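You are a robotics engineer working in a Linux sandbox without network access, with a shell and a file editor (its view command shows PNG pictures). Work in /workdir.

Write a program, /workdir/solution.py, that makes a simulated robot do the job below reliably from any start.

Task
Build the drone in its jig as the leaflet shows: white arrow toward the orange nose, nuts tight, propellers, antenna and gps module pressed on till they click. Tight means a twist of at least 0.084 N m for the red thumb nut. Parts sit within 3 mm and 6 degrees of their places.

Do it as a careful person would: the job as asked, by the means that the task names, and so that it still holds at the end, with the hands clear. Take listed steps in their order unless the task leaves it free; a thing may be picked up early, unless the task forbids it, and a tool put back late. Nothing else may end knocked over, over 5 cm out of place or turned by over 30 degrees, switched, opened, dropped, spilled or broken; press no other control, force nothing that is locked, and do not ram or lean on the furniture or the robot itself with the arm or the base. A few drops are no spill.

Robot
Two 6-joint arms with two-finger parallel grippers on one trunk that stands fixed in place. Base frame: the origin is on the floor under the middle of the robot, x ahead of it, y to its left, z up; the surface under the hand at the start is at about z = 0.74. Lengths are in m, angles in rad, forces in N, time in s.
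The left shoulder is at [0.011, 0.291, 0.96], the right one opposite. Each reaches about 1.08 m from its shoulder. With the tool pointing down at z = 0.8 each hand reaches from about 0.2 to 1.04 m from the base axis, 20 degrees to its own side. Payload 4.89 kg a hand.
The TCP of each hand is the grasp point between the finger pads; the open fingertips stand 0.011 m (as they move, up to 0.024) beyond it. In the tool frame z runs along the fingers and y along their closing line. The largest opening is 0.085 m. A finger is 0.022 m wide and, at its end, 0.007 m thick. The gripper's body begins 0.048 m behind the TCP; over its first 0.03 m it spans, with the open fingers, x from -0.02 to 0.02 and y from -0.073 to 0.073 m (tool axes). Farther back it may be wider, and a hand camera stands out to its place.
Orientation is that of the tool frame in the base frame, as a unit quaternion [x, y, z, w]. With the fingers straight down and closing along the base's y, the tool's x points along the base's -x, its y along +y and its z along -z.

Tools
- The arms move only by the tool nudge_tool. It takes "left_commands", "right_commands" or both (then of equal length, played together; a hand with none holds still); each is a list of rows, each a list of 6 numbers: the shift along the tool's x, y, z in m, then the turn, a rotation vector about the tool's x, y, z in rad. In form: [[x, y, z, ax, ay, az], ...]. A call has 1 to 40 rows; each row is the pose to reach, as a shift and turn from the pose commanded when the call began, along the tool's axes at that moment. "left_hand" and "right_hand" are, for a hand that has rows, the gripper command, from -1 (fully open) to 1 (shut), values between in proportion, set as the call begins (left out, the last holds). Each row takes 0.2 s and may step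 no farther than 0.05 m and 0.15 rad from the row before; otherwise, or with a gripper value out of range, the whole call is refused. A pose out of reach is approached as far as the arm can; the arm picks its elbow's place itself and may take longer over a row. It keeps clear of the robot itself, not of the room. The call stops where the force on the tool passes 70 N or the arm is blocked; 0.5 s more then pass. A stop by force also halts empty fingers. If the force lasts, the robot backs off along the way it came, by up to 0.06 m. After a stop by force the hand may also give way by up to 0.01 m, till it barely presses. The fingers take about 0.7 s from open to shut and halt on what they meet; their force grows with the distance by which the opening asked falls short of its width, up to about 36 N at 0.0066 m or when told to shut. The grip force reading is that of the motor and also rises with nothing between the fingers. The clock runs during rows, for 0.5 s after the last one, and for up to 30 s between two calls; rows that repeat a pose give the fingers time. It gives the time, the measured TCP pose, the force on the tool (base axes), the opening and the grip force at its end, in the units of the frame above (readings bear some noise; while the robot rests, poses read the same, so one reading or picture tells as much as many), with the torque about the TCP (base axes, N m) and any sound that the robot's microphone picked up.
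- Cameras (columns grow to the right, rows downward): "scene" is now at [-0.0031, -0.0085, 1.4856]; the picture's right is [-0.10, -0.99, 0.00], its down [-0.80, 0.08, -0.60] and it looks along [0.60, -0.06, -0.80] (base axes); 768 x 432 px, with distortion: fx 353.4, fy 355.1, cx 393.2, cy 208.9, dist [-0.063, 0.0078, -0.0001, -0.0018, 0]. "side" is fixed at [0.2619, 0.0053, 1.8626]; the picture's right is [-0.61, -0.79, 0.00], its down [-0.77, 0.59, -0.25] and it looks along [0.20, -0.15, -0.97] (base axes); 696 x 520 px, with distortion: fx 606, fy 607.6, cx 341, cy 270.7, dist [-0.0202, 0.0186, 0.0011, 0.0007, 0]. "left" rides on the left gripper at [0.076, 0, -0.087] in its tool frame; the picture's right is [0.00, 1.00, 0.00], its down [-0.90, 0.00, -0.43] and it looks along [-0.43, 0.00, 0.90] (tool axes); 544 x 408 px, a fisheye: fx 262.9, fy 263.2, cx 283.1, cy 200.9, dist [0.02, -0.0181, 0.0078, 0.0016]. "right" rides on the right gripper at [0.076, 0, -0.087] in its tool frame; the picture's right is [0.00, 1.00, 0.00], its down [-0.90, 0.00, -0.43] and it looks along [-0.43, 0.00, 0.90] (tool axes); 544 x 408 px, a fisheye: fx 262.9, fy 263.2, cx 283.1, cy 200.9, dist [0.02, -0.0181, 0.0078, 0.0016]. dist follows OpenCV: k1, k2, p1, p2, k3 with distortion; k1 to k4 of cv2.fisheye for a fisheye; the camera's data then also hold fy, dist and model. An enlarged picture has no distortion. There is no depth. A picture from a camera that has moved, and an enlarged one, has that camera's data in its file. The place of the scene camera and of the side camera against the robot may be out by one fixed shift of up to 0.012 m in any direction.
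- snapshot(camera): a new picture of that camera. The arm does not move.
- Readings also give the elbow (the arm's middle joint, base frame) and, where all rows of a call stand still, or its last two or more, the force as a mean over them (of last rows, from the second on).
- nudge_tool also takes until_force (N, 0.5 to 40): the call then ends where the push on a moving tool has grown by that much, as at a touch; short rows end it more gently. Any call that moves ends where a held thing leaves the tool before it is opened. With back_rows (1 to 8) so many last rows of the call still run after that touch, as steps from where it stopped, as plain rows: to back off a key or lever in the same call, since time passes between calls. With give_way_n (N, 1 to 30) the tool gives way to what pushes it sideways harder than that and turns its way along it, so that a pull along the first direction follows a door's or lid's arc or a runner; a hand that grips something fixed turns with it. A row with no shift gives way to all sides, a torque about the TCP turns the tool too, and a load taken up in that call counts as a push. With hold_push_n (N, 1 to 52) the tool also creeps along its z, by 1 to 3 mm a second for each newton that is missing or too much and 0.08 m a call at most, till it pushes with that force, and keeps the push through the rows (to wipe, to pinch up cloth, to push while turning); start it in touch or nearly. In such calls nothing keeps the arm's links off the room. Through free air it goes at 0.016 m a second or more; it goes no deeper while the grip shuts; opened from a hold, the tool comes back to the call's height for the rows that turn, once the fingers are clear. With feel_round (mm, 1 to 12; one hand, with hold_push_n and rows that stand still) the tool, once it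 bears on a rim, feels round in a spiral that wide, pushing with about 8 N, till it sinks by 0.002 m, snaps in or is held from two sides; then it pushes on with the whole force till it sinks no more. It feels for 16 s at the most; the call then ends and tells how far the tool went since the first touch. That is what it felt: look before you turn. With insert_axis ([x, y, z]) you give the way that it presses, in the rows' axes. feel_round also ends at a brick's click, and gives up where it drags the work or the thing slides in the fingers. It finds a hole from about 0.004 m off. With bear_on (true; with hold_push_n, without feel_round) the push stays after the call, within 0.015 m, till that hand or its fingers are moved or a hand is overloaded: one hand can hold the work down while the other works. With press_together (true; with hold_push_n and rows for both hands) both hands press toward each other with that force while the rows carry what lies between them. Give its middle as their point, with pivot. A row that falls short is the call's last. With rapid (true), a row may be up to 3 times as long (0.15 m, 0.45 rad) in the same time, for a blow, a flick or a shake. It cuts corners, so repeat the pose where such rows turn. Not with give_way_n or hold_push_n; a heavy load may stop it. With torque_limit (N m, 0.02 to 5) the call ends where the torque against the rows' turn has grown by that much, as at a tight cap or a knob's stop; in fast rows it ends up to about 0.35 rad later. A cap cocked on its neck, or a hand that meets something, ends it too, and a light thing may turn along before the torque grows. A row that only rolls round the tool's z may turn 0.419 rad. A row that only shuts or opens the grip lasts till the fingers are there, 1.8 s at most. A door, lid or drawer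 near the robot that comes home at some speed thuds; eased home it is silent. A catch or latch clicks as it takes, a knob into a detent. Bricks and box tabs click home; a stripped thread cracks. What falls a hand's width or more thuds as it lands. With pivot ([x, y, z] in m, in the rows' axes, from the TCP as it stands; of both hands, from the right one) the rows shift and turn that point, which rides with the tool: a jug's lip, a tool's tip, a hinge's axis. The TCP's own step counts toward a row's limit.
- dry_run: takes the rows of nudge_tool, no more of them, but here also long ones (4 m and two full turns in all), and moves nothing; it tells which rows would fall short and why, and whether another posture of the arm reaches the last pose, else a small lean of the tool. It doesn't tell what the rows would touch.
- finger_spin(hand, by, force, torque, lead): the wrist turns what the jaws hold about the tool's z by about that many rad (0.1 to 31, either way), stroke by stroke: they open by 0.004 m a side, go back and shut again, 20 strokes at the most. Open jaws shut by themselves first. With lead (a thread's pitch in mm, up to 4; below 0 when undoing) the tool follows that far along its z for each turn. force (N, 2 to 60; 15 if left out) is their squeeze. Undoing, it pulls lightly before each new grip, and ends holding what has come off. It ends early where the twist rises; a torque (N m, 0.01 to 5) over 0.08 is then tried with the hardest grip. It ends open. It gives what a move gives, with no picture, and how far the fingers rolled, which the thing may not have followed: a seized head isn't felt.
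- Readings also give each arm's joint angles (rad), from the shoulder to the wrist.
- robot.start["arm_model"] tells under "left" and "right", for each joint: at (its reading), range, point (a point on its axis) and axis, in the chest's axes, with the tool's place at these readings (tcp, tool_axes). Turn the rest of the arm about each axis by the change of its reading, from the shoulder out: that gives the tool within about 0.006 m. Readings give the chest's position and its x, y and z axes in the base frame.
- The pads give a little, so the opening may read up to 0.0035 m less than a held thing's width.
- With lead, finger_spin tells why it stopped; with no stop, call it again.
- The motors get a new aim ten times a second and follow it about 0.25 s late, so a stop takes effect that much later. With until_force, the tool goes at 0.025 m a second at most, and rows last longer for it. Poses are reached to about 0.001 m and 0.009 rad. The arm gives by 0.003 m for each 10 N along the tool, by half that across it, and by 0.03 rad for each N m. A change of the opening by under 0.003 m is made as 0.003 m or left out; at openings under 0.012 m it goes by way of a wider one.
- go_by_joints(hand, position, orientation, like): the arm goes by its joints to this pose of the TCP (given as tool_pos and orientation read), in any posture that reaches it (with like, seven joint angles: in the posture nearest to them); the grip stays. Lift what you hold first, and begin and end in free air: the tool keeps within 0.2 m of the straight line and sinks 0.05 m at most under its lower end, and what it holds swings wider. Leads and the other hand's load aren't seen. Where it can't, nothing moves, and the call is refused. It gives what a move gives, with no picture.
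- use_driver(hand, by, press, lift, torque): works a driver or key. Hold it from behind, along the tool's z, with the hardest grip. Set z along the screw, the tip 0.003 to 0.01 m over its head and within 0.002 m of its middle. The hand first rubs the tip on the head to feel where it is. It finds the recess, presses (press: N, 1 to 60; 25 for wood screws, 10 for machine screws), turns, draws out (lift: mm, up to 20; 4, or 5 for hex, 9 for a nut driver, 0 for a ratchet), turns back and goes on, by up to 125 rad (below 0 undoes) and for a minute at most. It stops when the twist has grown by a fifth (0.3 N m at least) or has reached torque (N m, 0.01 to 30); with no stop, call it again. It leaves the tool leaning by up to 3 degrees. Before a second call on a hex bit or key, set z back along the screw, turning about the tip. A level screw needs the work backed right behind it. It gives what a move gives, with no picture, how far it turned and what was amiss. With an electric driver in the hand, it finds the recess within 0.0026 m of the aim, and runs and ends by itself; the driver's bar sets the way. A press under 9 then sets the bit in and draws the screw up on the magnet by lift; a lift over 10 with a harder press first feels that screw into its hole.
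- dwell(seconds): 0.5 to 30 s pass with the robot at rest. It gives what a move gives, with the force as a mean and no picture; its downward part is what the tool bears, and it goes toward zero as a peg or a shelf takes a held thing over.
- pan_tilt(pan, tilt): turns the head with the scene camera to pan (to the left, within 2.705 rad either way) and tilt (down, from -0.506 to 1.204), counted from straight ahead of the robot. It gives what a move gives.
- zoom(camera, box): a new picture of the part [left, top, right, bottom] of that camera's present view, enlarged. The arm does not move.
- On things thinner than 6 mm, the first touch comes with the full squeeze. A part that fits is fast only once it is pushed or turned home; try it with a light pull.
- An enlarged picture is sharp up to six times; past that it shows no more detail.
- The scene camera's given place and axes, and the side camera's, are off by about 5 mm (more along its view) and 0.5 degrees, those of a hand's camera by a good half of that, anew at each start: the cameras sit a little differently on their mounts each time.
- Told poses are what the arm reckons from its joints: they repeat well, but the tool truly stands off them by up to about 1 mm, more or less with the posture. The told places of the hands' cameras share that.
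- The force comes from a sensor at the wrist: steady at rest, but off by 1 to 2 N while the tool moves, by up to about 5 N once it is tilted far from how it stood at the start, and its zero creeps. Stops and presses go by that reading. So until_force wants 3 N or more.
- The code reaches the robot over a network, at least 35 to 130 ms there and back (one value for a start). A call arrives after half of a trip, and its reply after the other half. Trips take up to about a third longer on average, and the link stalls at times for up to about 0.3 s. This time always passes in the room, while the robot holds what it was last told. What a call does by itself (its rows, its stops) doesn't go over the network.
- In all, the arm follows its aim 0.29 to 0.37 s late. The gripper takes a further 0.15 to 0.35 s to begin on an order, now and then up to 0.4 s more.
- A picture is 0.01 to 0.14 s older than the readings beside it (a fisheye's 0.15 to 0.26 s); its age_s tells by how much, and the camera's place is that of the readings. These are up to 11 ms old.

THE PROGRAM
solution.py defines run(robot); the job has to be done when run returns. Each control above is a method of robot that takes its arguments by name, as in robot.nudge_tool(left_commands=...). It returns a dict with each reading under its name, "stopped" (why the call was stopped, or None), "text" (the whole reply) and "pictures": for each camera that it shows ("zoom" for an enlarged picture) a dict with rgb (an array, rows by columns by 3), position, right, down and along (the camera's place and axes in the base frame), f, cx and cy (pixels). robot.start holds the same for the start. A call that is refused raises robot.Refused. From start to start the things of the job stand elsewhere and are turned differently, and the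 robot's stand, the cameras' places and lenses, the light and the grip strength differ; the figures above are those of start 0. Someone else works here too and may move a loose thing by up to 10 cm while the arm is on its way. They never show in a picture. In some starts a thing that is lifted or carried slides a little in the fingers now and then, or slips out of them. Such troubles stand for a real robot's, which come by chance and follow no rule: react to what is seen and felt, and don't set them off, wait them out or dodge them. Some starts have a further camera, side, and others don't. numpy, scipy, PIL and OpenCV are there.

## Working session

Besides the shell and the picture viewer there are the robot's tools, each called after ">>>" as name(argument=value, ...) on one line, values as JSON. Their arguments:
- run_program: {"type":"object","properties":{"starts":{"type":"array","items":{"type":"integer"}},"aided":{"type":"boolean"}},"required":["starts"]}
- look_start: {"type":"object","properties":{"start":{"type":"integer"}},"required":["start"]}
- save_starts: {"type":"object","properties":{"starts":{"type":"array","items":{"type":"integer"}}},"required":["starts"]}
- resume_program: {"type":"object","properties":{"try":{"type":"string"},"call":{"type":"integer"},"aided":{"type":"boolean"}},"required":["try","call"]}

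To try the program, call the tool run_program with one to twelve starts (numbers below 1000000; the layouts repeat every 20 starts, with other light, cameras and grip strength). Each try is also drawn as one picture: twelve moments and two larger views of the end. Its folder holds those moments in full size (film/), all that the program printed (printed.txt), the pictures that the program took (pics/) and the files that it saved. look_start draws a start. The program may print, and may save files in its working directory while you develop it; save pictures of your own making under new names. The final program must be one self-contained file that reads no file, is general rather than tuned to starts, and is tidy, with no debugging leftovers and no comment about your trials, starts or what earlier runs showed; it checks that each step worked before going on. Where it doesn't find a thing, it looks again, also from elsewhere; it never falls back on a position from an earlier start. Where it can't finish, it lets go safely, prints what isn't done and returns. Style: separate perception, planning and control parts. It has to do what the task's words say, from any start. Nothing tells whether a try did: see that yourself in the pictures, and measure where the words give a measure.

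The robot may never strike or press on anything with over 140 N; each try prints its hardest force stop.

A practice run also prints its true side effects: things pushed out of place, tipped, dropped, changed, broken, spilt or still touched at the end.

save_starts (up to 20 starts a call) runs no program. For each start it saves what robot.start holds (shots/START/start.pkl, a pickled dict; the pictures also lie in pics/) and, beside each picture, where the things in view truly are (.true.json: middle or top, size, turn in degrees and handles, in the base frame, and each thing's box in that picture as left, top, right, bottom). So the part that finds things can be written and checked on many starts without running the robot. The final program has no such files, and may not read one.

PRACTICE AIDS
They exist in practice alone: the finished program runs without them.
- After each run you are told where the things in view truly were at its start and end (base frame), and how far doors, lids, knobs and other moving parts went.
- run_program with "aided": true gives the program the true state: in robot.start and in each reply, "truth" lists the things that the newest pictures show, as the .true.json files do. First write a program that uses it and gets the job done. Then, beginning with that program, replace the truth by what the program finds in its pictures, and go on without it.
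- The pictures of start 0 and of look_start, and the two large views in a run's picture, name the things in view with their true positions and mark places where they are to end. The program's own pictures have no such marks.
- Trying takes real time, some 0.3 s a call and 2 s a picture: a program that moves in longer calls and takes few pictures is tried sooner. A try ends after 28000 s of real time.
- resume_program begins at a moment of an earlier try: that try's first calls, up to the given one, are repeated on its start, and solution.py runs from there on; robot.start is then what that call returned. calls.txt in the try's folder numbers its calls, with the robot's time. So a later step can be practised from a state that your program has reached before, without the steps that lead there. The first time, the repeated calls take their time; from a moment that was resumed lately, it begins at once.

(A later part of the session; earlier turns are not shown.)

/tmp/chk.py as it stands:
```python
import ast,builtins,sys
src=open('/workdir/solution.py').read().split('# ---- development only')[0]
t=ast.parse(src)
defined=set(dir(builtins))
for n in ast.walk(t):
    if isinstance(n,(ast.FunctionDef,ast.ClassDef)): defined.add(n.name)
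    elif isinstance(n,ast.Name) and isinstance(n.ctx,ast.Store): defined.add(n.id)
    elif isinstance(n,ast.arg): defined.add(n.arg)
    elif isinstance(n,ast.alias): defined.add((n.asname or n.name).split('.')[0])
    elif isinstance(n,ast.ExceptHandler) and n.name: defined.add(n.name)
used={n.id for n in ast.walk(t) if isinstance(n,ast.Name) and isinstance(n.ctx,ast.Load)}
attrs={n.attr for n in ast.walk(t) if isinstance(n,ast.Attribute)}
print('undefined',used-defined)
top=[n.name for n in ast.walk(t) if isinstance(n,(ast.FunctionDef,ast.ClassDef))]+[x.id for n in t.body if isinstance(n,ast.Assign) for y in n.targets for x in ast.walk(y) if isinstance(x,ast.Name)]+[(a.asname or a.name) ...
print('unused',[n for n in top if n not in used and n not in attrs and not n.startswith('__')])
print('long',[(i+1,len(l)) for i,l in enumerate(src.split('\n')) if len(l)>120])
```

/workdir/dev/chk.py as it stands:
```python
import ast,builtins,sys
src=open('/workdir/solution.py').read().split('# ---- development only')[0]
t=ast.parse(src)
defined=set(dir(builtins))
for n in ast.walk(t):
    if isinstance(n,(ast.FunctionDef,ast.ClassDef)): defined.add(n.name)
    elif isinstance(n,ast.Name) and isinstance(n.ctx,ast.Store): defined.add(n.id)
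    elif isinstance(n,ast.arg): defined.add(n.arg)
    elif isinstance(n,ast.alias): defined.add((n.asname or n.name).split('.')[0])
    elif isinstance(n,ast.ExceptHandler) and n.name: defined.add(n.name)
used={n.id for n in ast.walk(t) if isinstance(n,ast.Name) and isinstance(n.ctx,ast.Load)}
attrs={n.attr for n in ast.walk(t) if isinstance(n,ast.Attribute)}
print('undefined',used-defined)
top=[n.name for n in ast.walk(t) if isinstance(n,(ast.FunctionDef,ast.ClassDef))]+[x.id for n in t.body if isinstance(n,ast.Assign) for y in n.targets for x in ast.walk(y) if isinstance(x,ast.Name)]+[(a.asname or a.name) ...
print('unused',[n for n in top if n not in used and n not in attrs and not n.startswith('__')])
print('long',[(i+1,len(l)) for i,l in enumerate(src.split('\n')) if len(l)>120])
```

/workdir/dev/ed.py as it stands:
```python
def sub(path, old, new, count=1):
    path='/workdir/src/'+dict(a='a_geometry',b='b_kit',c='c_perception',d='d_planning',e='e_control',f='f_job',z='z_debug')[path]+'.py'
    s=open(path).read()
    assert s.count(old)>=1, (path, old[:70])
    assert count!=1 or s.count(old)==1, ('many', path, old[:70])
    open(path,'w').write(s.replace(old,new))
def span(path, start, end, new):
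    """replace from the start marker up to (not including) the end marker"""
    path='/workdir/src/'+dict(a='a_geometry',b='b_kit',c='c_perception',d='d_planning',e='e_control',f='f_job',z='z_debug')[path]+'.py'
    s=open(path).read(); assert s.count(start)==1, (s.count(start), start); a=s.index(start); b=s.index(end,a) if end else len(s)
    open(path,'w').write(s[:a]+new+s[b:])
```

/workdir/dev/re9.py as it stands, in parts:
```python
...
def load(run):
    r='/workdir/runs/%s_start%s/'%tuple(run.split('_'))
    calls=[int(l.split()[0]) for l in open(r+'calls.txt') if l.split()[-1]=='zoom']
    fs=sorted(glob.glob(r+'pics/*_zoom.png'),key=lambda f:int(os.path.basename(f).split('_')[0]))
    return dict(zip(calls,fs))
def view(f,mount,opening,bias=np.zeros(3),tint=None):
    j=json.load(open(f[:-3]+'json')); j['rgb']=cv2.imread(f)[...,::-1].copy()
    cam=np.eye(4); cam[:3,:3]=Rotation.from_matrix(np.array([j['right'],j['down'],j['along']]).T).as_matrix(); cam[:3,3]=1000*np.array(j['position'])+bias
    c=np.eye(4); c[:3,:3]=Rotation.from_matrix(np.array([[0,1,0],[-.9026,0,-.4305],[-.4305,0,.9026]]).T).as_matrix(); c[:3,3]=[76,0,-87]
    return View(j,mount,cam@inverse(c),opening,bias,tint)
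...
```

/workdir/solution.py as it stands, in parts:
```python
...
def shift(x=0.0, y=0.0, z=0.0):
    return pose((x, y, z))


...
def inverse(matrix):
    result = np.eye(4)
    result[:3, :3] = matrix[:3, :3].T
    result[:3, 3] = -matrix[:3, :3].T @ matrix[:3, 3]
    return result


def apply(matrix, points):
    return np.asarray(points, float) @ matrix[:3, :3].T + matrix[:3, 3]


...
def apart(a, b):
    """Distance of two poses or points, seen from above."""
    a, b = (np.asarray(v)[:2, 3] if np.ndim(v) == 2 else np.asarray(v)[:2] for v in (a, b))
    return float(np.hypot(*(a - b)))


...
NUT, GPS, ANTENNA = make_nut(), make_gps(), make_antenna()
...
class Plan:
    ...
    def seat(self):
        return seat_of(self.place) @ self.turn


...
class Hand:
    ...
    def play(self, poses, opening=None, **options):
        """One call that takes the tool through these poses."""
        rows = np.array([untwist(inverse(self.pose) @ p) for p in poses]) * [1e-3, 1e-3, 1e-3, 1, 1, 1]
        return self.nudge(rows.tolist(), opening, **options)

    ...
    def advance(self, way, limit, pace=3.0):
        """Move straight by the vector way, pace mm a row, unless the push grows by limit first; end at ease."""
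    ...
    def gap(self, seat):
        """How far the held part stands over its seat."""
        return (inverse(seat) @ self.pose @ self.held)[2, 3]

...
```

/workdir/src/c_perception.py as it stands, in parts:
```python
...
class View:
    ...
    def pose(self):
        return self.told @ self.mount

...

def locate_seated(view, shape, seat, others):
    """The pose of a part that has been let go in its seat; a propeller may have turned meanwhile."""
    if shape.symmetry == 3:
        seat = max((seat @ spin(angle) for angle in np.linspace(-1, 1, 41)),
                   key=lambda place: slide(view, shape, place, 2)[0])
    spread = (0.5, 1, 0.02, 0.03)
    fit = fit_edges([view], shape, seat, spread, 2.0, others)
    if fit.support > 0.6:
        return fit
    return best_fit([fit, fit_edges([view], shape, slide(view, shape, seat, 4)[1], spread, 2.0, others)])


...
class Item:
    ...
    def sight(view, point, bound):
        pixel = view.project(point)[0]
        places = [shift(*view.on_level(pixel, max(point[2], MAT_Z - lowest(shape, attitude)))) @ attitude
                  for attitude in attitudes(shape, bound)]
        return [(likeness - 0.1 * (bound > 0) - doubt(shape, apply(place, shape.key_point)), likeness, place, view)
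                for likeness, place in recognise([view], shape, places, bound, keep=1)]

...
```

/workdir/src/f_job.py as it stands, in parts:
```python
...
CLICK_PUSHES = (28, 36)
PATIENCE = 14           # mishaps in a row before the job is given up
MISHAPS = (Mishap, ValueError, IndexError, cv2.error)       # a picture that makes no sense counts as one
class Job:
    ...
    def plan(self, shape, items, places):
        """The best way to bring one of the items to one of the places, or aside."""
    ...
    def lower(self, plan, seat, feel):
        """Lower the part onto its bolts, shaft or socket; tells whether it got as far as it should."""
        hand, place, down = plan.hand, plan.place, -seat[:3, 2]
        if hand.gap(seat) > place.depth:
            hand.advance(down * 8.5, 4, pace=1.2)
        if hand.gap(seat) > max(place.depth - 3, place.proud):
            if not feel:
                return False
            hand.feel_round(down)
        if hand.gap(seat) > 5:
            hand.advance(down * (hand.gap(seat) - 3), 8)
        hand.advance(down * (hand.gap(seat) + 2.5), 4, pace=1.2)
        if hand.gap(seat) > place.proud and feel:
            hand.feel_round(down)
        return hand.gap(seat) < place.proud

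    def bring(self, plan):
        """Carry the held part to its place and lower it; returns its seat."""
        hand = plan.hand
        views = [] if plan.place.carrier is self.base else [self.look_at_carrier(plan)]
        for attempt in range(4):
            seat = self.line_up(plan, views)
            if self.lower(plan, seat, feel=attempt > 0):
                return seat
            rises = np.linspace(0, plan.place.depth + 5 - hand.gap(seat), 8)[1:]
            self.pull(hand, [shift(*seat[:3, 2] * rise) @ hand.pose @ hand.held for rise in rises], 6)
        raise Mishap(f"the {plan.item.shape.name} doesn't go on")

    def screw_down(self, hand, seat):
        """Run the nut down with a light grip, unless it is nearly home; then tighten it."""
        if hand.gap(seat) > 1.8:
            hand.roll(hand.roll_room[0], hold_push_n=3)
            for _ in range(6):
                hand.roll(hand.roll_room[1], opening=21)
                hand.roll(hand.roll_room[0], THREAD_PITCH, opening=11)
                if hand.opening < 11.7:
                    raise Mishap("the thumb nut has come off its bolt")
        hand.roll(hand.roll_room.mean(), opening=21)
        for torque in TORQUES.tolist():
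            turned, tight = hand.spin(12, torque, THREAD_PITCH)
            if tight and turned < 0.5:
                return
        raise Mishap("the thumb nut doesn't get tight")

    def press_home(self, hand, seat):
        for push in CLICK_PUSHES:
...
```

View /tmp/a.png

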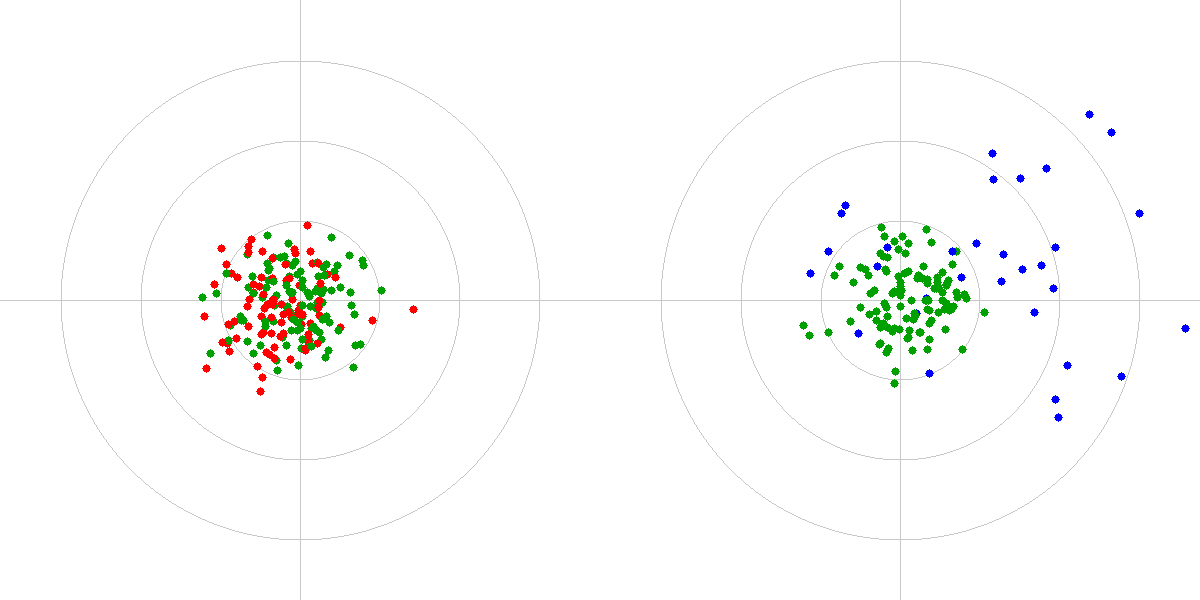

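```bash
cd /workdir && cat > dev/nu3.py <<'E'
import pickle,numpy as np
from scipy.optimize import minimize
from scipy.stats import ncx2
A=pickle.load(open('/tmp/nu2.pkl','rb'))
G=[]
for a in A:
    if a['k']==0: G.append([])
    G[-1].append(a)
for g in G:
    for a in g: a['okgap']=g[-1]['gap']; a['missgap']=g[0]['gap'] if not g[0]['ok'] else np.nan
m=np.array([(g[0]['gap'],g[-1]['gap']) for g in G if not g[0]['ok']]); print('miss vs ok gap corr',np.corrcoef(m.T)[0,1],'diff',(m[:,0]-m[:,1]).mean(),(m[:,0]-m[:,1]).std(),np.sort(m[:,0]-m[:,1]).round(1))
f=np.array([(a['missgap'],a['okgap'],a['cz'],*a['post']) for a in A if a['feel'] and a['ok'] and np.linalg.norm(a['post'])<3.2]); print(np.corrcoef(f.T).round(2)[3], np.polyfit(f[:,0],f[:,3],1))
X=np.array([a['touch'] if not(a['ok'] and not a['feel']) else (a['pre']+a['touch'])/2 for a in A]); y=np.array([a['ok'] and not a['feel'] for a in A]); z=np.array([a['okgap']-4 for a in A]); cz=np.array([a['cz']-749.8 for a in A]); d0=np.array([a['d0'] for a in A])
def nll(p,use):
    e=X-np.c_[p[0]+use[0]*p[4]*z+use[1]*p[5]*cz+use[2]*p[6]*d0[:,0],np.full(len(y),p[1])]
    P=np.clip(ncx2.cdf((p[2]/p[3])**2,2,(e**2).sum(1)/p[3]**2),1e-3,1-1e-3)
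    return -(y*np.log(P)+(1-y)*np.log(1-P)).sum()
for use in ((0,0,0),(1,0,0),(0,1,0),(0,0,1),(1,1,1)):
    r=minimize(nll,[.5,0,1.1,.5,0,0,0],args=(use,),method='Nelder-Mead',options=dict(maxiter=6000,maxfev=6000)); print(use,r.x.round(2),round(r.fun,1))
E
python3 dev/nu3.py
```

```text
Still running in the background as job /tmp/bash_jobs.1000/4e0dee37e98e (pid 14603).
scipy/_lib/array_api_extra/_lib/_funcs.py:160: RuntimeWarning: Error in function boost::math::tgamma<d>(%1%,%1%): Series evaluation exceeded %1% iterations, giving up now.
  temp1 = f1(*(arr[cond] for arr in args))
scipy/_lib/array_api_extra/_lib/_funcs.py:160: RuntimeWarning: Error in function cdf(non_central_chi_squared_distribution<d>, %1%): Series did not converge, closest value was %1%
  temp1 = f1(*(arr[cond] for arr in args))
```

```bash
kill -- -$(cat /tmp/bash_jobs.1000/4e0dee37e98e/pid); cd /workdir && sed -i 's|    P=np.clip(ncx2.*|    P=np.clip(1/(1+np.exp(np.clip((np.sqrt((e**2).sum(1)+p[3]**2)-p[2])/0.3,-30,30))),1e-3,1-1e-3)|; s/maxiter=6000,maxfev=6000/maxiter=2500,maxfev=2500/' dev/nu3.py && timeout 30 python3 -u dev/nu3.py
```

```text
miss vs ok gap corr 0.5177504442078154 diff 4.356603773584906 0.725677155194144 [2.6 2.7 3.1 3.3 3.3 3.4 3.6 3.6 3.7 3.7 3.8 3.9 3.9 3.9 4.  4.  4.  4.1
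 4.1 4.2 4.2 4.2 4.2 4.2 4.3 4.3 4.4 4.4 4.4 4.4 4.5 4.5 4.5 4.6 4.7 4.7
 4.7 4.8 4.8 4.8 4.8 4.9 4.9 5.  5.1 5.1 5.1 5.1 5.3 5.5 5.5 5.9 6.2]
[ 0.12 -0.12  0.03  1.    0.17] [ 0.15280526 -0.31881856]
(0, 0, 0) [ 0.95  0.04  2.58  2.23 -0.02 -0.01 -0.06] 123.0
(1, 0, 0) [ 0.29  0.01  1.08  0.72  0.58  0.01 -0.71] 117.7
(0, 1, 0) [ 0.64  0.08  1.54  1.16  0.03 -1.02 -0.11] 117.0
(0, 0, 1) [ 0.94  0.04  2.53  2.17 -0.04 -0.07  0.1 ] 122.9
(1, 1, 1) [ 0.31 -0.    1.05  0.67  0.54 -0.27 -0.07] 116.5
```

```bash
cd /workdir && mkdir -p old/v034 && cp -r src solution.py old/v034/ && cd dev && cat > e14.py <<'E'
from ed import *
sub('f', '''        return hand.gap(seat) < place.proud

    def bring(''', '''        return hand.gap(seat) < place.proud and apart(hand.pose @ hand.held, seat) < 7

    def touch_bolt(self, plan, seat, offset):
        """Lower the nut, offset along the tool's x and y, till it touches; how far over its seat it then stands."""
        hand, height = plan.hand, plan.place.depth + 3
        over = shift(*hand.pose[:3, :2] @ offset) @ seat @ shift(z=height) @ inverse(hand.held)
        hand.play([shift(z=(over - hand.pose)[2, 3]) @ hand.pose] * 2 + [over] * 2)
        hand.advance(-seat[:3, 2] * (height + 1), 4, pace=1.2)
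        return hand.gap(seat)

    def put_on_bolt(self, plan, seat):
        """Feel the bolt's tip with the nut's rim, then probe till the nut sinks below it; tells whether it did."""
        hand = plan.hand
        excess = self.touch_bolt(plan, seat, (0, 3)) - plan.place.depth
        if abs(excess) > 5.5:
            return False
        hand.held = inverse(hand.pose) @ along_sight(hand.sight(), NUT, hand.pose @ hand.held, -excess)
        return any(self.touch_bolt(plan, seat, offset) < plan.place.proud for offset in PROBES)

    def bring(''')
sub('f', '''            if self.lower(plan, seat, feel=attempt > 0):
''', '''            if self.put_on_bolt(plan, seat) if plan.item.shape is NUT else self.lower(plan, seat, feel=attempt > 0):
''')
sub('f', '''            if tight and turned < 0.5:
                return
''', '''            if tight and turned < 0.5:
                return
            if hand.opening < 15:
                break
''')
sub('f', '''PATIENCE =''', '''PROBES = ((0.3, 0), (1.6, 0), (-1, 0), (0.9, 1.1), (0.9, -1.1), (-0.4, 1.1), (-0.4, -1.1))      # for a bolt's tip
PATIENCE =''')
sub('c', '''def locate_seated(''', '''def along_sight(view, shape, place, rise):
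    """The pose, higher by rise, at which a small part looks as it does at place."""
    ray = apply(place, shape.middle) - view.eye
    return shift(*ray * rise / ray[2]) @ place


def locate_seated(''')
E
python3 e14.py && cd .. && python3 build.py final && python3 dev/chk.py; sed -n 1,16p src/f_job.py; cat build.py; sed -n '/^class Item/,/^def /p;/^class Bench/,/def heights/p' src/c_perception.py | head -120
```

```text
2278 lines
undefined set()
unused []
long []


# ======================================================================================
# The job
# ======================================================================================

SURE, CLEAR = 0.5, 0.65         # share of a part's edges that pictures must confirm, and that one alone must
AHEAD = rectangle(400, 750, -450, 450)      # what the hands overlook in search of the mat
TIGHT = 0.084           # N m
TORQUES = TIGHT * np.array([2, 2, 2, 1.7, 1.4, 1.4])        # for each go at a nut: less, should the pads slip
THREAD_PITCH = 0.7
CLICK_PUSHES = (28, 36)
PROBES = ((0.3, 0), (1.6, 0), (-1, 0), (0.9, 1.1), (0.9, -1.1), (-0.4, 1.1), (-0.4, -1.1))      # for a bolt's tip
PATIENCE = 14           # mishaps in a row before the job is given up
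MISHAPS = (Mishap, ValueError, IndexError, cv2.error)       # a picture that makes no sense counts as one

import glob,sys
# python3 build.py [final | key=value ...]
final=sys.argv[1:]==['final']
s=''.join(open(f).read() for f in sorted(glob.glob('/workdir/src/[a-y]_*.py')))
if not final:
    s+=open('/workdir/src/z_debug.py').read().replace('#OPT#','_OPT.update(%r)'%dict(a.split('=') for a in sys.argv[1:]))
compile(s,'solution.py','exec')
open('/workdir/solution.py','w').write(s); print(len(s.split('\n')),'lines')
class Item:
    shape: Shape
    pose: np.ndarray
    mounted: bool = False
    moves: int = 0      # how often it has been put aside

    @property
    def key(self):
        return apply(self.pose, self.shape.key_point)


def joined(carrier, items):
class Bench:
    """What is where: the items, and a map of the heights around them."""

    CELL = 2.0

    def __init__(self, mat):
        self.mat, self.items = mat, []
        self.misses, self.failed_grips = [], []     # sightings that a close look didn't confirm; tool poses
        self.fallen = set()                         # shapes of which a part may lie in any way
        self.low = mat.min(axis=0) - 240
        self.cells = grid(self.low, mat.max(axis=0) + 240, self.CELL)
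        on_mat = inside(mat, self.cells.reshape(-1, 2)).reshape(self.cells.shape[:2]).astype(np.uint8)
        self.inland = self.CELL * cv2.distanceTransform(on_mat, cv2.DIST_L2, 3)     # distance to the mat's edge
        self.floor = np.where(on_mat, MAT_Z, TABLE_Z).astype(np.float32)
        self.clutter = on_mat == 0

    def doubt(self, shape, point):
        """How much it tells against a sighting that it lies far off the mat, or where a close look found nothing."""
        outside = -cv2.pointPolygonTest(self.mat.astype(np.float32), tuple(map(float, point[:2])), True)
        misses = sum(miss.shape is shape and apart(miss.key, point) < 15 for miss in self.misses)
        return 0.8 * (1 - 0.7 ** misses) + np.interp(outside, [20, 150, 160], [0, 0.19, 1])

    def sunk(self, shape, place):
        """How deep a part at this pose would reach into the mat or the table."""
        corners = apply(place, shape.corners)
        return (np.where(sample(self.inland, self.index(corners)) > 8, MAT_Z, TABLE_Z) - corners[:, 2]).max()

    def most_tilt(self, shape):
        if shape in self.fallen:
            return np.pi / 2 if shape is CLAMP else np.pi       # the clamp plate is alike on both sides
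        return 1.7 if shape.topples else 0.8

    @property
    def mounted(self):
        return [item for item in self.items if item.mounted]

    def loose(self, shape=None):
        return [item for item in self.items if not item.mounted and shape in (None, item.shape)]

    def covers(self, besides, near):
        """Poses and solids of the other items near a pose: they may hide a part there."""
        return [(item.pose, item.shape.solids) for item in self.items
                if item is not besides and apart(item.pose, near) < 150]

    def move_drone(self, old, new):
        """Follow a push that has taken the base plate from one pose to another."""
        motion = shift(*new[:2, 3], MAT_Z) @ spin(heading(new)) @ inverse(old)
        for item in self.mounted:
            item.pose = motion @ item.pose

    def take_stock(self, views, known=()):
        """Find anew all parts that are still needed, besides the known ones."""
        self.items = self.mounted + list(known)
        for shape in PARTS:
            needed = shape.count - sum(item.shape is shape for item in self.items)
            if needed > 0:
                self.items += find_items(views, shape, needed, self.most_tilt(shape), self.items, self.doubt)
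        self.note_clutter(views)

    def note_clutter(self, views):
        """Mark where the nearest picture shows neither bare mat or table nor one of the items."""
        points = np.dstack([self.cells, self.floor]).reshape(-1, 3)
        nearest = np.full(len(points), np.inf)
        for view in views:
            drawn = np.zeros_like(view.blind(2), np.uint8)
            for item in self.items:
                for solid in item.shape.solids:
                    fill_hull(drawn, view.project(apply(item.pose, solid.corners)) / 2, 1)
            pixels, distance = view.project(points), np.linalg.norm(points - view.eye, axis=1)
            shown = np.flatnonzero(view.covers(pixels) & ~sample(view.blind(2), pixels / 2) & (distance < nearest))
            explained, mat, wood = (sample(image, pixels[shown] / 2) > 0.3 for image in (
                cv2.dilate(drawn, np.ones((5, 5))), view.colour("mat", 2), view.colour("wood", 2)))
            self.clutter.flat[shown] = ~(explained | mat | wood & (self.inland.flat[shown] < 10))
            nearest[shown] = distance[shown]

    def heights(self, besides=()):
```

>>> save_starts(starts=[109,111])

```text
shots/109: start.pkl, pics/000_scene.true.json, pics/000_right.true.json, pics/000_left.true.json, pics/000_side.true.json
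shots/111: start.pkl, pics/000_scene.true.json, pics/000_right.true.json, pics/000_left.true.json, pics/000_side.true.json
```

```bash
cd /workdir; ls; wc -l solution.py src/*.py; python3 dev/chk.py; cat dev/e14.py
```

```text
build.py
dev
mont.py
old
pics
runs
shots
solution.py
src
start0
  2277 solution.py
   134 src/a_geometry.py
   427 src/b_kit.py
   701 src/c_perception.py
   359 src/d_planning.py
   212 src/e_control.py
   444 src/f_job.py
   157 src/z_debug.py
  4711 total
undefined set()
unused []
long []
from ed import *
sub('f', '''        return hand.gap(seat) < place.proud

    def bring(''', '''        return hand.gap(seat) < place.proud and apart(hand.pose @ hand.held, seat) < 7

    def touch_bolt(self, plan, seat, offset):
        """Lower the nut, offset along the tool's x and y, till it touches; how far over its seat it then stands."""
        hand, height = plan.hand, plan.place.depth + 3
        over = shift(*hand.pose[:3, :2] @ offset) @ seat @ shift(z=height) @ inverse(hand.held)
        hand.play([shift(z=(over - hand.pose)[2, 3]) @ hand.pose] * 2 + [over] * 2)
        hand.advance(-seat[:3, 2] * (height + 1), 4, pace=1.2)
        return hand.gap(seat)

    def put_on_bolt(self, plan, seat):
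        """Feel the bolt's tip with the nut's rim, then probe till the nut sinks below it; tells whether it did."""
        hand = plan.hand
        excess = self.touch_bolt(plan, seat, (0, 3)) - plan.place.depth
        if abs(excess) > 5.5:
            return False
        hand.held = inverse(hand.pose) @ along_sight(hand.sight(), NUT, hand.pose @ hand.held, -excess)
        return any(self.touch_bolt(plan, seat, offset) < plan.place.proud for offset in PROBES)

    def bring(''')
sub('f', '''            if self.lower(plan, seat, feel=attempt > 0):
''', '''            if self.put_on_bolt(plan, seat) if plan.item.shape is NUT else self.lower(plan, seat, feel=attempt > 0):
''')
sub('f', '''            if tight and turned < 0.5:
                return
''', '''            if tight and turned < 0.5:
                return
            if hand.opening < 15:
                break
''')
sub('f', '''PATIENCE =''', '''PROBES = ((0.3, 0), (1.6, 0), (-1, 0), (0.9, 1.1), (0.9, -1.1), (-0.4, 1.1), (-0.4, -1.1))      # for a bolt's tip
PATIENCE =''')
sub('c', '''def locate_seated(''', '''def along_sight(view, shape, place, rise):
    """The pose, higher by rise, at which a small part looks as it does at place."""
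    ray = apply(place, shape.middle) - view.eye
    return shift(*ray * rise / ray[2]) @ place


def locate_seated(''')
```

```bash
cd /workdir; cat src/f_job.py
```

```text
# ======================================================================================
# The job
# ======================================================================================

SURE, CLEAR = 0.5, 0.65         # share of a part's edges that pictures must confirm, and that one alone must
AHEAD = rectangle(400, 750, -450, 450)      # what the hands overlook in search of the mat
TIGHT = 0.084           # N m
TORQUES = TIGHT * np.array([2, 2, 2, 1.7, 1.4, 1.4])        # for each go at a nut: less, should the pads slip
THREAD_PITCH = 0.7
CLICK_PUSHES = (28, 36)
PROBES = ((0.3, 0), (1.6, 0), (-1, 0), (0.9, 1.1), (0.9, -1.1), (-0.4, 1.1), (-0.4, -1.1))      # for a bolt's tip
PATIENCE = 14           # mishaps in a row before the job is given up
MISHAPS = (Mishap, ValueError, IndexError, cv2.error)       # a picture that makes no sense counts as one


class Job:
    def __init__(self, robot):
        self.rig = Rig(robot)
        self.hands = self.rig.hands
        self.bench = Bench(AHEAD)
        self.base = Place(FRAME, None, np.eye(4), 0)
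        self.steps = leaflet(self.base)
        self.in_work = None     # the part last carried, about where the hand has left it

    @property
    def jig(self):
        return self.base.item.pose

    def nearest_hand(self, where):
        return min(self.hands, key=lambda hand: apart(hand.arm.shoulder, where))

    # Getting to know the bench.

    def look_out(self, hand, back, outward=0.0, opening=None):
        """Take a hand high over its half of the mat."""
        x, y = self.bench.mat.mean(axis=0)
        below = np.array([x - back, y + hand.side * (250 + outward), MAT_Z])
        hand.hover(self.bench, tool_down(below + (0, 0, 340 - outward / 3), np.pi) @ pitch(-0.12), below, opening)

    def park(self, hand):
        if not hand.parked:
            self.look_out(hand, 80, outward=130)
            hand.parked = True

    def make_room(self, hand):
        for other in self.hands:
            if other is not hand:
                self.park(other)

    def survey(self, back):
        """Pictures of the whole mat, two by each hand."""
        views = {}
        for hand in sorted(self.hands, key=lambda hand: hand.pose[2, 3]):
            self.make_room(hand)
            self.look_out(hand, back, opening=MAX_OPENING)
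            views[hand] = hand.overlook()
        return views

    def look_at(self, hand, item, side, margin, offset=(35, 0, 110), opening=None):
        """A picture of an item from above."""
        middle = apply(item.pose, item.shape.middle)
        hand.hover(self.bench, viewpoint(middle, side, offset), middle, opening)
        return hand.look([item], margin)

    def calibrate(self, hand):
        """Measure the base plate from four sides, and with it how the hand's camera sits."""
        self.make_room(hand)
        views, frame, middle = [], self.base.item, apply(self.jig, (0, 0, 25))
        for side, tilt, offset in ((-1.6, 0, (40, 40, 90)), (0, 0.4, (20, 0, 100)),
                                   (0, -0.35, (0, 0, 100)), (1.6, 0, (40, -40, 90))):
            hand.hover(self.bench, tool_down(middle, np.pi + side) @ pitch(-tilt) @ shift(*-np.array(offset)), middle)
            views.append(hand.look([frame], 18))
        fit = calibrate(views, self.jig)
        if fit.support < 0.5:
            raise Mishap("the base plate isn't seen clearly")
        hand.mount = fit.mount
        if not frame.mounted:
            frame.pose, frame.mounted = shift(*fit.pose[:2, 3], MAT_Z) @ spin(heading(fit.pose)), True
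        hand.bias = hand.bias + (self.jig - fit.pose)[:3, 3]

    def begin(self, setbacks):
        """Find the mat, the jig and the parts."""
        glimpse = find_mat([hand.lens for hand in self.hands])
        self.bench = Bench(AHEAD if glimpse is None or setbacks > 3 else glimpse)
        self.bench.clutter[:] = False
        seen = self.survey(look_back(setbacks))
        views = sum(seen.values(), [])
        if (mat := find_mat(views)) is None:
            raise Mishap("the mat isn't seen")
        self.bench = Bench(mat)
        self.bench.items = find_items(views, FRAME, 1, 0, [], self.bench.doubt)
        self.bench.note_clutter(views)
        if not self.bench.items:
            raise Mishap("the jig isn't seen")
        self.base.item = self.bench.items[0]
        for hand in list(seen)[::-1]:
            self.calibrate(hand)
            for view in seen[hand]:
                view.mount = hand.mount
        self.bench.take_stock(views)

    # Taking a part.

    def plan(self, shape, items, places):
        """The best way to bring one of the items to one of the places, or aside."""
        plan = choose(self.bench, self.hands, items, places)
        if items and not plan:
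            self.inspect(self.nearest_hand(items[0].pose), items[0], np.pi)
            plan = choose(self.bench, self.hands, items, places)
        if not plan:
            self.bench.misses += items
            raise Mishap(f"no {shape.name} is {'within reach' if items else 'seen'}")
        return plan

    def inspect(self, hand, item, side):
        """Look closely at a loose item, if need be from two places, and note how it lies and what is around it."""
        self.make_room(hand)
        views = [self.look_at(hand, item, side, 45)]
        fit = locate(views, item.shape, item.pose, 10, self.bench.covers(item, item.pose))
        if fit.support < CLEAR or tilt(fit.pose) > 0.35 or item.shape in self.bench.fallen:
            views.append(self.look_at(hand, item, side, 45, offset=(0, -45 * hand.side, 110)))
            fit = search(views, self.bench, item, 10)
        if fit.support < SURE:
            self.bench.misses.append(item)
            raise Mishap(f"the {item.shape.name} isn't where it was seen")
        item.pose = fit.pose
        self.bench.note_clutter(views)
        return views

    def take(self, plan):
        """Grip the item where it lies; returns the plan as it stands after a close look."""
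        item, shape, looking = plan.item, plan.item.shape, plan.hand
        if hemmed_in(self.bench, item):
            self.rake(item)
        views = self.inspect(looking, item, looking.facing(plan.grasp))
        plan = self.plan(shape, [item], [plan.place] if plan.place else [])
        hand, width, headroom = plan.hand, plan.grip.width, plan.headroom
        self.make_room(hand)
        self.bench.failed_grips.append(plan.tips)
        hand.travel(self.bench, raised(plan.grasp, headroom), width + 2 * FINGER_GAP)
        fit = locate([*views, hand.look([item], 10)], shape, item.pose, 8, self.bench.covers(item, item.pose))
        if fit.support < SURE or differ(shape, fit.pose, item.pose) > 0.3:
            raise Mishap(f"the {shape.name} has moved")
        item.pose = fit.pose
        hand.follow([raised(plan.grasp, headroom)])
        hand.advance((plan.grasp - hand.pose)[:3, 3], 6, pace=5)
        if (hand.pose - plan.grasp)[2, 3] > max(2.5, plan.grip.lift - plan.lift + 1):
            raise Mishap(f"the fingers met something on their way to the {shape.name}")
        hand.set_fingers(0)
        if abs(hand.opening - width + 0.5) > 3:
            hand.set_fingers(max(hand.opening, width) + 2 * FINGER_GAP)
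            raise Mishap(f"the fingers missed the {shape.name}")
        hand.item, hand.held = item, plan.held
        hand.held[[0, 2], 3] = (inverse(hand.pose) @ item.pose)[[0, 2], 3]
        if on_its_way_in(item, plan.place) is None:
            self.lift(hand)
        self.bench.failed_grips.pop()
        return plan

    def pull(self, hand, poses, limit):
        """Take the held part through these poses, unless it is caught."""
        item = hand.item
        if hand.play([where @ inverse(hand.held) for where in poses], until_force=limit)["stopped"]:
            hand.let_go(30)
            raise Mishap(f"the {item.shape.name} is caught")

    def lift(self, hand):
        self.pull(hand, way_off(self.jig, hand.item.shape, hand.pose @ hand.held), 12)

    def rake(self, item):
        """Draw an item out of a corner where the fingers don't get round it."""
        hand = self.nearest_hand(item.pose)
        self.inspect(hand, item, np.pi)
        self.bench.failed_grips, self.in_work = [], item
        if found := plan_rake(self.bench, hand, item):
            tool, way = found
            hand.travel(self.bench, shift(z=15) @ tool, 0)
            hand.advance(np.array([0, 0, -22.0]), 3, pace=1.5)
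            hand.play([shift(z=-1) @ hand.pose])
            start = hand.pose
            hand.advance(way, 12)
            item.pose = shift(*(hand.pose - start)[:3, 3] / 2) @ item.pose
        raise Mishap(f"the {item.shape.name} was hemmed in")

    def put_aside(self, hand, takers):
        """Set what the hand holds down on a free spot within reach of the takers, or as near to it as it gets."""
        item = self.in_work = hand.item
        item.pose = hand.pose @ hand.held
        spot = free_spot(self.bench, takers, hand, self.jig)
        try:
            hand.travel(self.bench, shift(z=16) @ spot @ inverse(hand.held))
        finally:
            if hand.item:
                hand.set_down()
        item.pose, item.moves, self.in_work = spot, item.moves + 1, None
        if lean(hand.pose) > 0.4 or tilt(spot) > 0.4:
            self.bench.fallen.add(item.shape)

    # Mounting a part.

    def look_at_carrier(self, plan):
        """Measure the part that is to carry the held one, from where the hand doesn't hide it."""
        hand, carrier = plan.hand, plan.place.carrier.item
        above = plan.seat @ shift(z=plan.place.depth + 19) @ inverse(hand.held)
        for offset in ((-45, 0), (-20, 60), (-110, 0), (-20, -60)):
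            hand.hover(self.bench, shift(*turned(offset, heading(above))) @ above, plan.seat[:3, 3])
            plan.item.pose = hand.pose @ hand.held
            view = hand.look([carrier], 8)
            fit = fit_edges([view], carrier.shape, carrier.pose, (1, 0.4, 0.02, 0.03), 2.0,
                            self.bench.covers(carrier, carrier.pose))
            if fit.support > SURE:
                carrier.pose = fit.pose
                return view
        raise Mishap(f"the {carrier.shape.name} isn't seen in its place")

    def see_seat(self, plan, views):
        """Where the views show the seat; should the drone have shifted, the bench's map follows it."""
        carrier = plan.place.carrier.item
        fit = locate_carrier(views, carrier, self.bench.mounted, self.bench.covers(carrier, carrier.pose))
        if fit.support < 0.2:
            raise Mishap(f"the {carrier.shape.name} isn't seen in its place")
        if fit.support < 0.35:
            return plan.seat
        if carrier.shape is FRAME and apart(fit.pose, carrier.pose) > 1.2:
            self.bench.move_drone(carrier.pose, fit.pose)
        return fit.pose @ plan.place.seat @ plan.turn

    def line_up(self, plan, views):
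        """Hold the part straight over its seat, as a picture of both shows it; returns the seat."""
        hand, item, carrier = plan.hand, plan.item, plan.place.carrier.item
        above = shift(z=plan.place.depth + 4)
        hand.travel(self.bench, plan.seat @ above @ inverse(hand.held))
        for _ in range(4):
            item.pose = hand.pose @ hand.held
            wide, close = hand.look([item, carrier], 6), hand.look([item], 10)
            fit = locate_held(close, item.shape, item.pose)
            if fit.support < SURE or abs(hand.opening - plan.grip.width) > 3.5:
                raise Mishap(f"the {item.shape.name} doesn't lie well in the fingers")
            item.pose, hand.held = fit.pose, inverse(hand.pose) @ fit.pose
            seat = self.see_seat(plan, [*views, wide])
            error = untwist(inverse(seat @ above) @ item.pose)
            if (np.abs(error) > (0.5, 0.5, 1, 0.008, 0.008, 0.008)).any():
                hand.follow([seat @ above @ inverse(hand.held)])
            if np.abs(error[:3]).max() < 1.5 and np.abs(error[3:]).max() < 0.02:
                return seat
        raise Mishap(f"the {item.shape.name} can't be lined up")

    def lower(self, plan, seat, feel):
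        """Lower the part onto its bolts, shaft or socket; tells whether it got as far as it should."""
        hand, place, down = plan.hand, plan.place, -seat[:3, 2]
        if hand.gap(seat) > place.depth:
            hand.advance(down * 8.5, 4, pace=1.2)
        if hand.gap(seat) > max(place.depth - 3, place.proud):
            if not feel:
                return False
            hand.feel_round(down)
        if hand.gap(seat) > 5:
            hand.advance(down * (hand.gap(seat) - 3), 8)
        hand.advance(down * (hand.gap(seat) + 2.5), 4, pace=1.2)
        if hand.gap(seat) > place.proud and feel:
            hand.feel_round(down)
        return hand.gap(seat) < place.proud and apart(hand.pose @ hand.held, seat) < 7

    def touch_bolt(self, plan, seat, offset):
        """Lower the nut, offset along the tool's x and y, till it touches; how far over its seat it then stands."""
        hand, height = plan.hand, plan.place.depth + 3
        over = shift(*hand.pose[:3, :2] @ offset) @ seat @ shift(z=height) @ inverse(hand.held)
        hand.play([shift(z=(over - hand.pose)[2, 3]) @ hand.pose] * 2 + [over] * 2)
        hand.advance(-seat[:3, 2] * (height + 1), 4, pace=1.2)
        return hand.gap(seat)

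    def put_on_bolt(self, plan, seat):
        """Feel the bolt's tip with the nut's rim, then probe till the nut sinks below it; tells whether it did."""
        hand = plan.hand
        excess = self.touch_bolt(plan, seat, (0, 3)) - plan.place.depth
        if abs(excess) > 5.5:
            return False
        hand.held = inverse(hand.pose) @ along_sight(hand.sight(), NUT, hand.pose @ hand.held, -excess)
        return any(self.touch_bolt(plan, seat, offset) < plan.place.proud for offset in PROBES)

    def bring(self, plan):
        """Carry the held part to its place and lower it; returns its seat."""
        hand = plan.hand
        views = [] if plan.place.carrier is self.base else [self.look_at_carrier(plan)]
        for attempt in range(4):
            seat = self.line_up(plan, views)
            if self.put_on_bolt(plan, seat) if plan.item.shape is NUT else self.lower(plan, seat, feel=attempt > 0):
                return seat
            rises = np.linspace(0, plan.place.depth + 5 - hand.gap(seat), 8)[1:]
            self.pull(hand, [shift(*seat[:3, 2] * rise) @ hand.pose @ hand.held for rise in rises], 6)
        raise Mishap(f"the {plan.item.shape.name} doesn't go on")

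    def screw_down(self, hand, seat):
        """Run the nut down with a light grip, unless it is nearly home; then tighten it."""
        if hand.gap(seat) > 1.8:
            hand.roll(hand.roll_room[0], hold_push_n=3)
            for _ in range(6):
                hand.roll(hand.roll_room[1], opening=21)
                hand.roll(hand.roll_room[0], THREAD_PITCH, opening=11)
                if hand.opening < 11.7:
                    raise Mishap("the thumb nut has come off its bolt")
        hand.roll(hand.roll_room.mean(), opening=21)
        for torque in TORQUES.tolist():
            turned, tight = hand.spin(12, torque, THREAD_PITCH)
            if tight and turned < 0.5:
                return
            if hand.opening < 15:
                break
        raise Mishap("the thumb nut doesn't get tight")

    def press_home(self, hand, seat):
        for push in CLICK_PUSHES:
            if "snap" in hand.advance(-seat[:3, 2] * (hand.gap(seat) + push), push, pace=1.5)["text"]:
                return
        if hand.gap(seat) > 0.5:
            raise Mishap("the part doesn't click home")

    def mount(self, plan):
        """Bring the held part to its place, fasten it and check that it sits."""
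        hand, item, place = plan.hand, plan.item, plan.place
        seat, self.in_work = on_its_way_in(item, place), item
        if seat is None:
            seat = self.bring(plan)
        elif not self.lower(plan, seat, feel=True):
            raise Mishap(f"the {item.shape.name} is stuck")
        hand.item, item.pose = None, seat
        try:
            if place.fastening == "screw":
                self.screw_down(hand, seat)
            elif place.fastening == "click":
                self.press_home(hand, seat)
        finally:
            hand.let_go(place.depth + 15)
        fit = locate_seated(hand.look([item], 10), item.shape, seat, self.bench.covers(item, seat))
        if fit.support < SURE or not sits(item.shape, fit.pose, seat):
            raise Mishap(f"the {item.shape.name} doesn't sit in its place")
        item.pose, item.mounted, place.item, self.in_work = fit.pose, True, item, None

    def fill_one(self, places):
        """Mount one part of a step; if need be, first put it aside, or what lies where it is to go."""
        for _ in range(PATIENCE):
            loose = max((self.bench.loose(place.shape) for place in places), key=len)
            items = [self.in_work] if self.in_work else loose
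            shape = (items or places)[0].shape
            plan = self.plan(shape, items, [place for place in places if place.shape is shape])
            near = in_the_way(self.bench, plan.place) if plan.place else []
            blockers = [item for item in near if item is not plan.item]
            plan = self.take(self.plan(blockers[0].shape, blockers[:1], []) if blockers else plan)
            if plan.place:
                return self.mount(plan)
            self.put_aside(plan.hand, self.hands)
        raise Mishap(f"there is no way to mount the {shape.name}")

    # Going on after a mishap.

    def free_hands(self):
        """Put down what the hands still hold, and take them up from the work."""
        for hand in self.hands:
            if hand.item:
                self.lift(hand)
                self.put_aside(hand, [hand])
            elif hand.pose[2, 3] < MAT_Z + 150:
                hand.let_go(35)

    def find_drone(self):
        """Look whether the jig has been pushed; if so, the bench's map follows it."""
        frame, hand = self.base.item, self.nearest_hand(self.jig)
        self.make_room(hand)
        view = self.look_at(hand, frame, np.pi, 90, offset=(35, 0, 150), opening=MAX_OPENING)
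        likeness, rough = match_drone(view, frame, self.bench.mounted)
        if likeness > 0.4 and (apart(rough, self.jig) > 2.5 or angle_between(rough, self.jig) > 0.04):
            self.bench.move_drone(self.jig, rough)
        fit = locate_carrier([view], frame, self.bench.mounted, self.bench.covers(frame, self.jig))
        if fit.support > 0.35 and (apart(fit.pose, self.jig) > 1.2 or angle_between(fit.pose, self.jig) > 0.012):
            self.bench.move_drone(self.jig, fit.pose)

    def find_again(self):
        """The part last carried, if it is found near where the hand has left it."""
        item, self.in_work = self.in_work, None
        if item is None:
            return []
        self.bench.fallen.add(item.shape)
        hand, spot = self.nearest_hand(item.pose), np.r_[item.key[:2], MAT_Z + 25]
        self.make_room(hand)
        views = []
        for offset in ((35, 0, 120), (-10, -40 * hand.side, 120)):
            hand.hover(self.bench, viewpoint(spot, np.pi, offset), spot, MAX_OPENING)
            views.append(hand.look([Item(item.shape, shift(*spot - item.key) @ item.pose)], 80))
        fit = search(views, self.bench, item, 12)
        if fit.support < CLEAR:
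            return []
        self.in_work = Item(item.shape, fit.pose, moves=item.moves)
        return [self.in_work]

    def recover(self, setbacks):
        self.free_hands()
        if self.base.item and self.base.item.mounted:
            self.find_drone()
            known = self.find_again()
            self.bench.take_stock(sum(self.survey(look_back(setbacks)).values(), []), known)

    def persist(self, action):
        """Carry out an action; after a mishap, see how things stand and try again."""
        for setbacks in range(PATIENCE):
            try:
                if setbacks:
                    self.recover(setbacks)
                return action(setbacks)
            except MISHAPS as mishap:
                print(f"Trying again: {mishap}.")
                if isinstance(mishap, Dropped):
                    self.in_work = mishap.item
        raise Mishap("too many mishaps in a row")

    def do(self, places):
        while empty := [place for place in places if place.item is None]:
            self.persist(lambda _: self.fill_one(empty))

    def withdraw(self):
        self.free_hands()
        for hand in sorted(self.hands, key=lambda hand: hand.pose[2, 3]):
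            self.park(hand)

    def run(self):
        try:
            self.persist(self.begin)
            for places in self.steps:
                self.do(places)
            print("The drone is built.")
        except Mishap as mishap:
            missing = Counter(place.shape.name for places in self.steps for place in places if place.item is None)
            print(f"Giving up: {mishap}. Not mounted: {', '.join(f'{n} {name}' for name, n in missing.items())}.")
        for _ in range(3):
            try:
                return self.withdraw()
            except MISHAPS as mishap:
                print(f"The hands aren't clear yet: {mishap}.")


def run(robot):
    cv2.setNumThreads(1)
    Job(robot).run()
```

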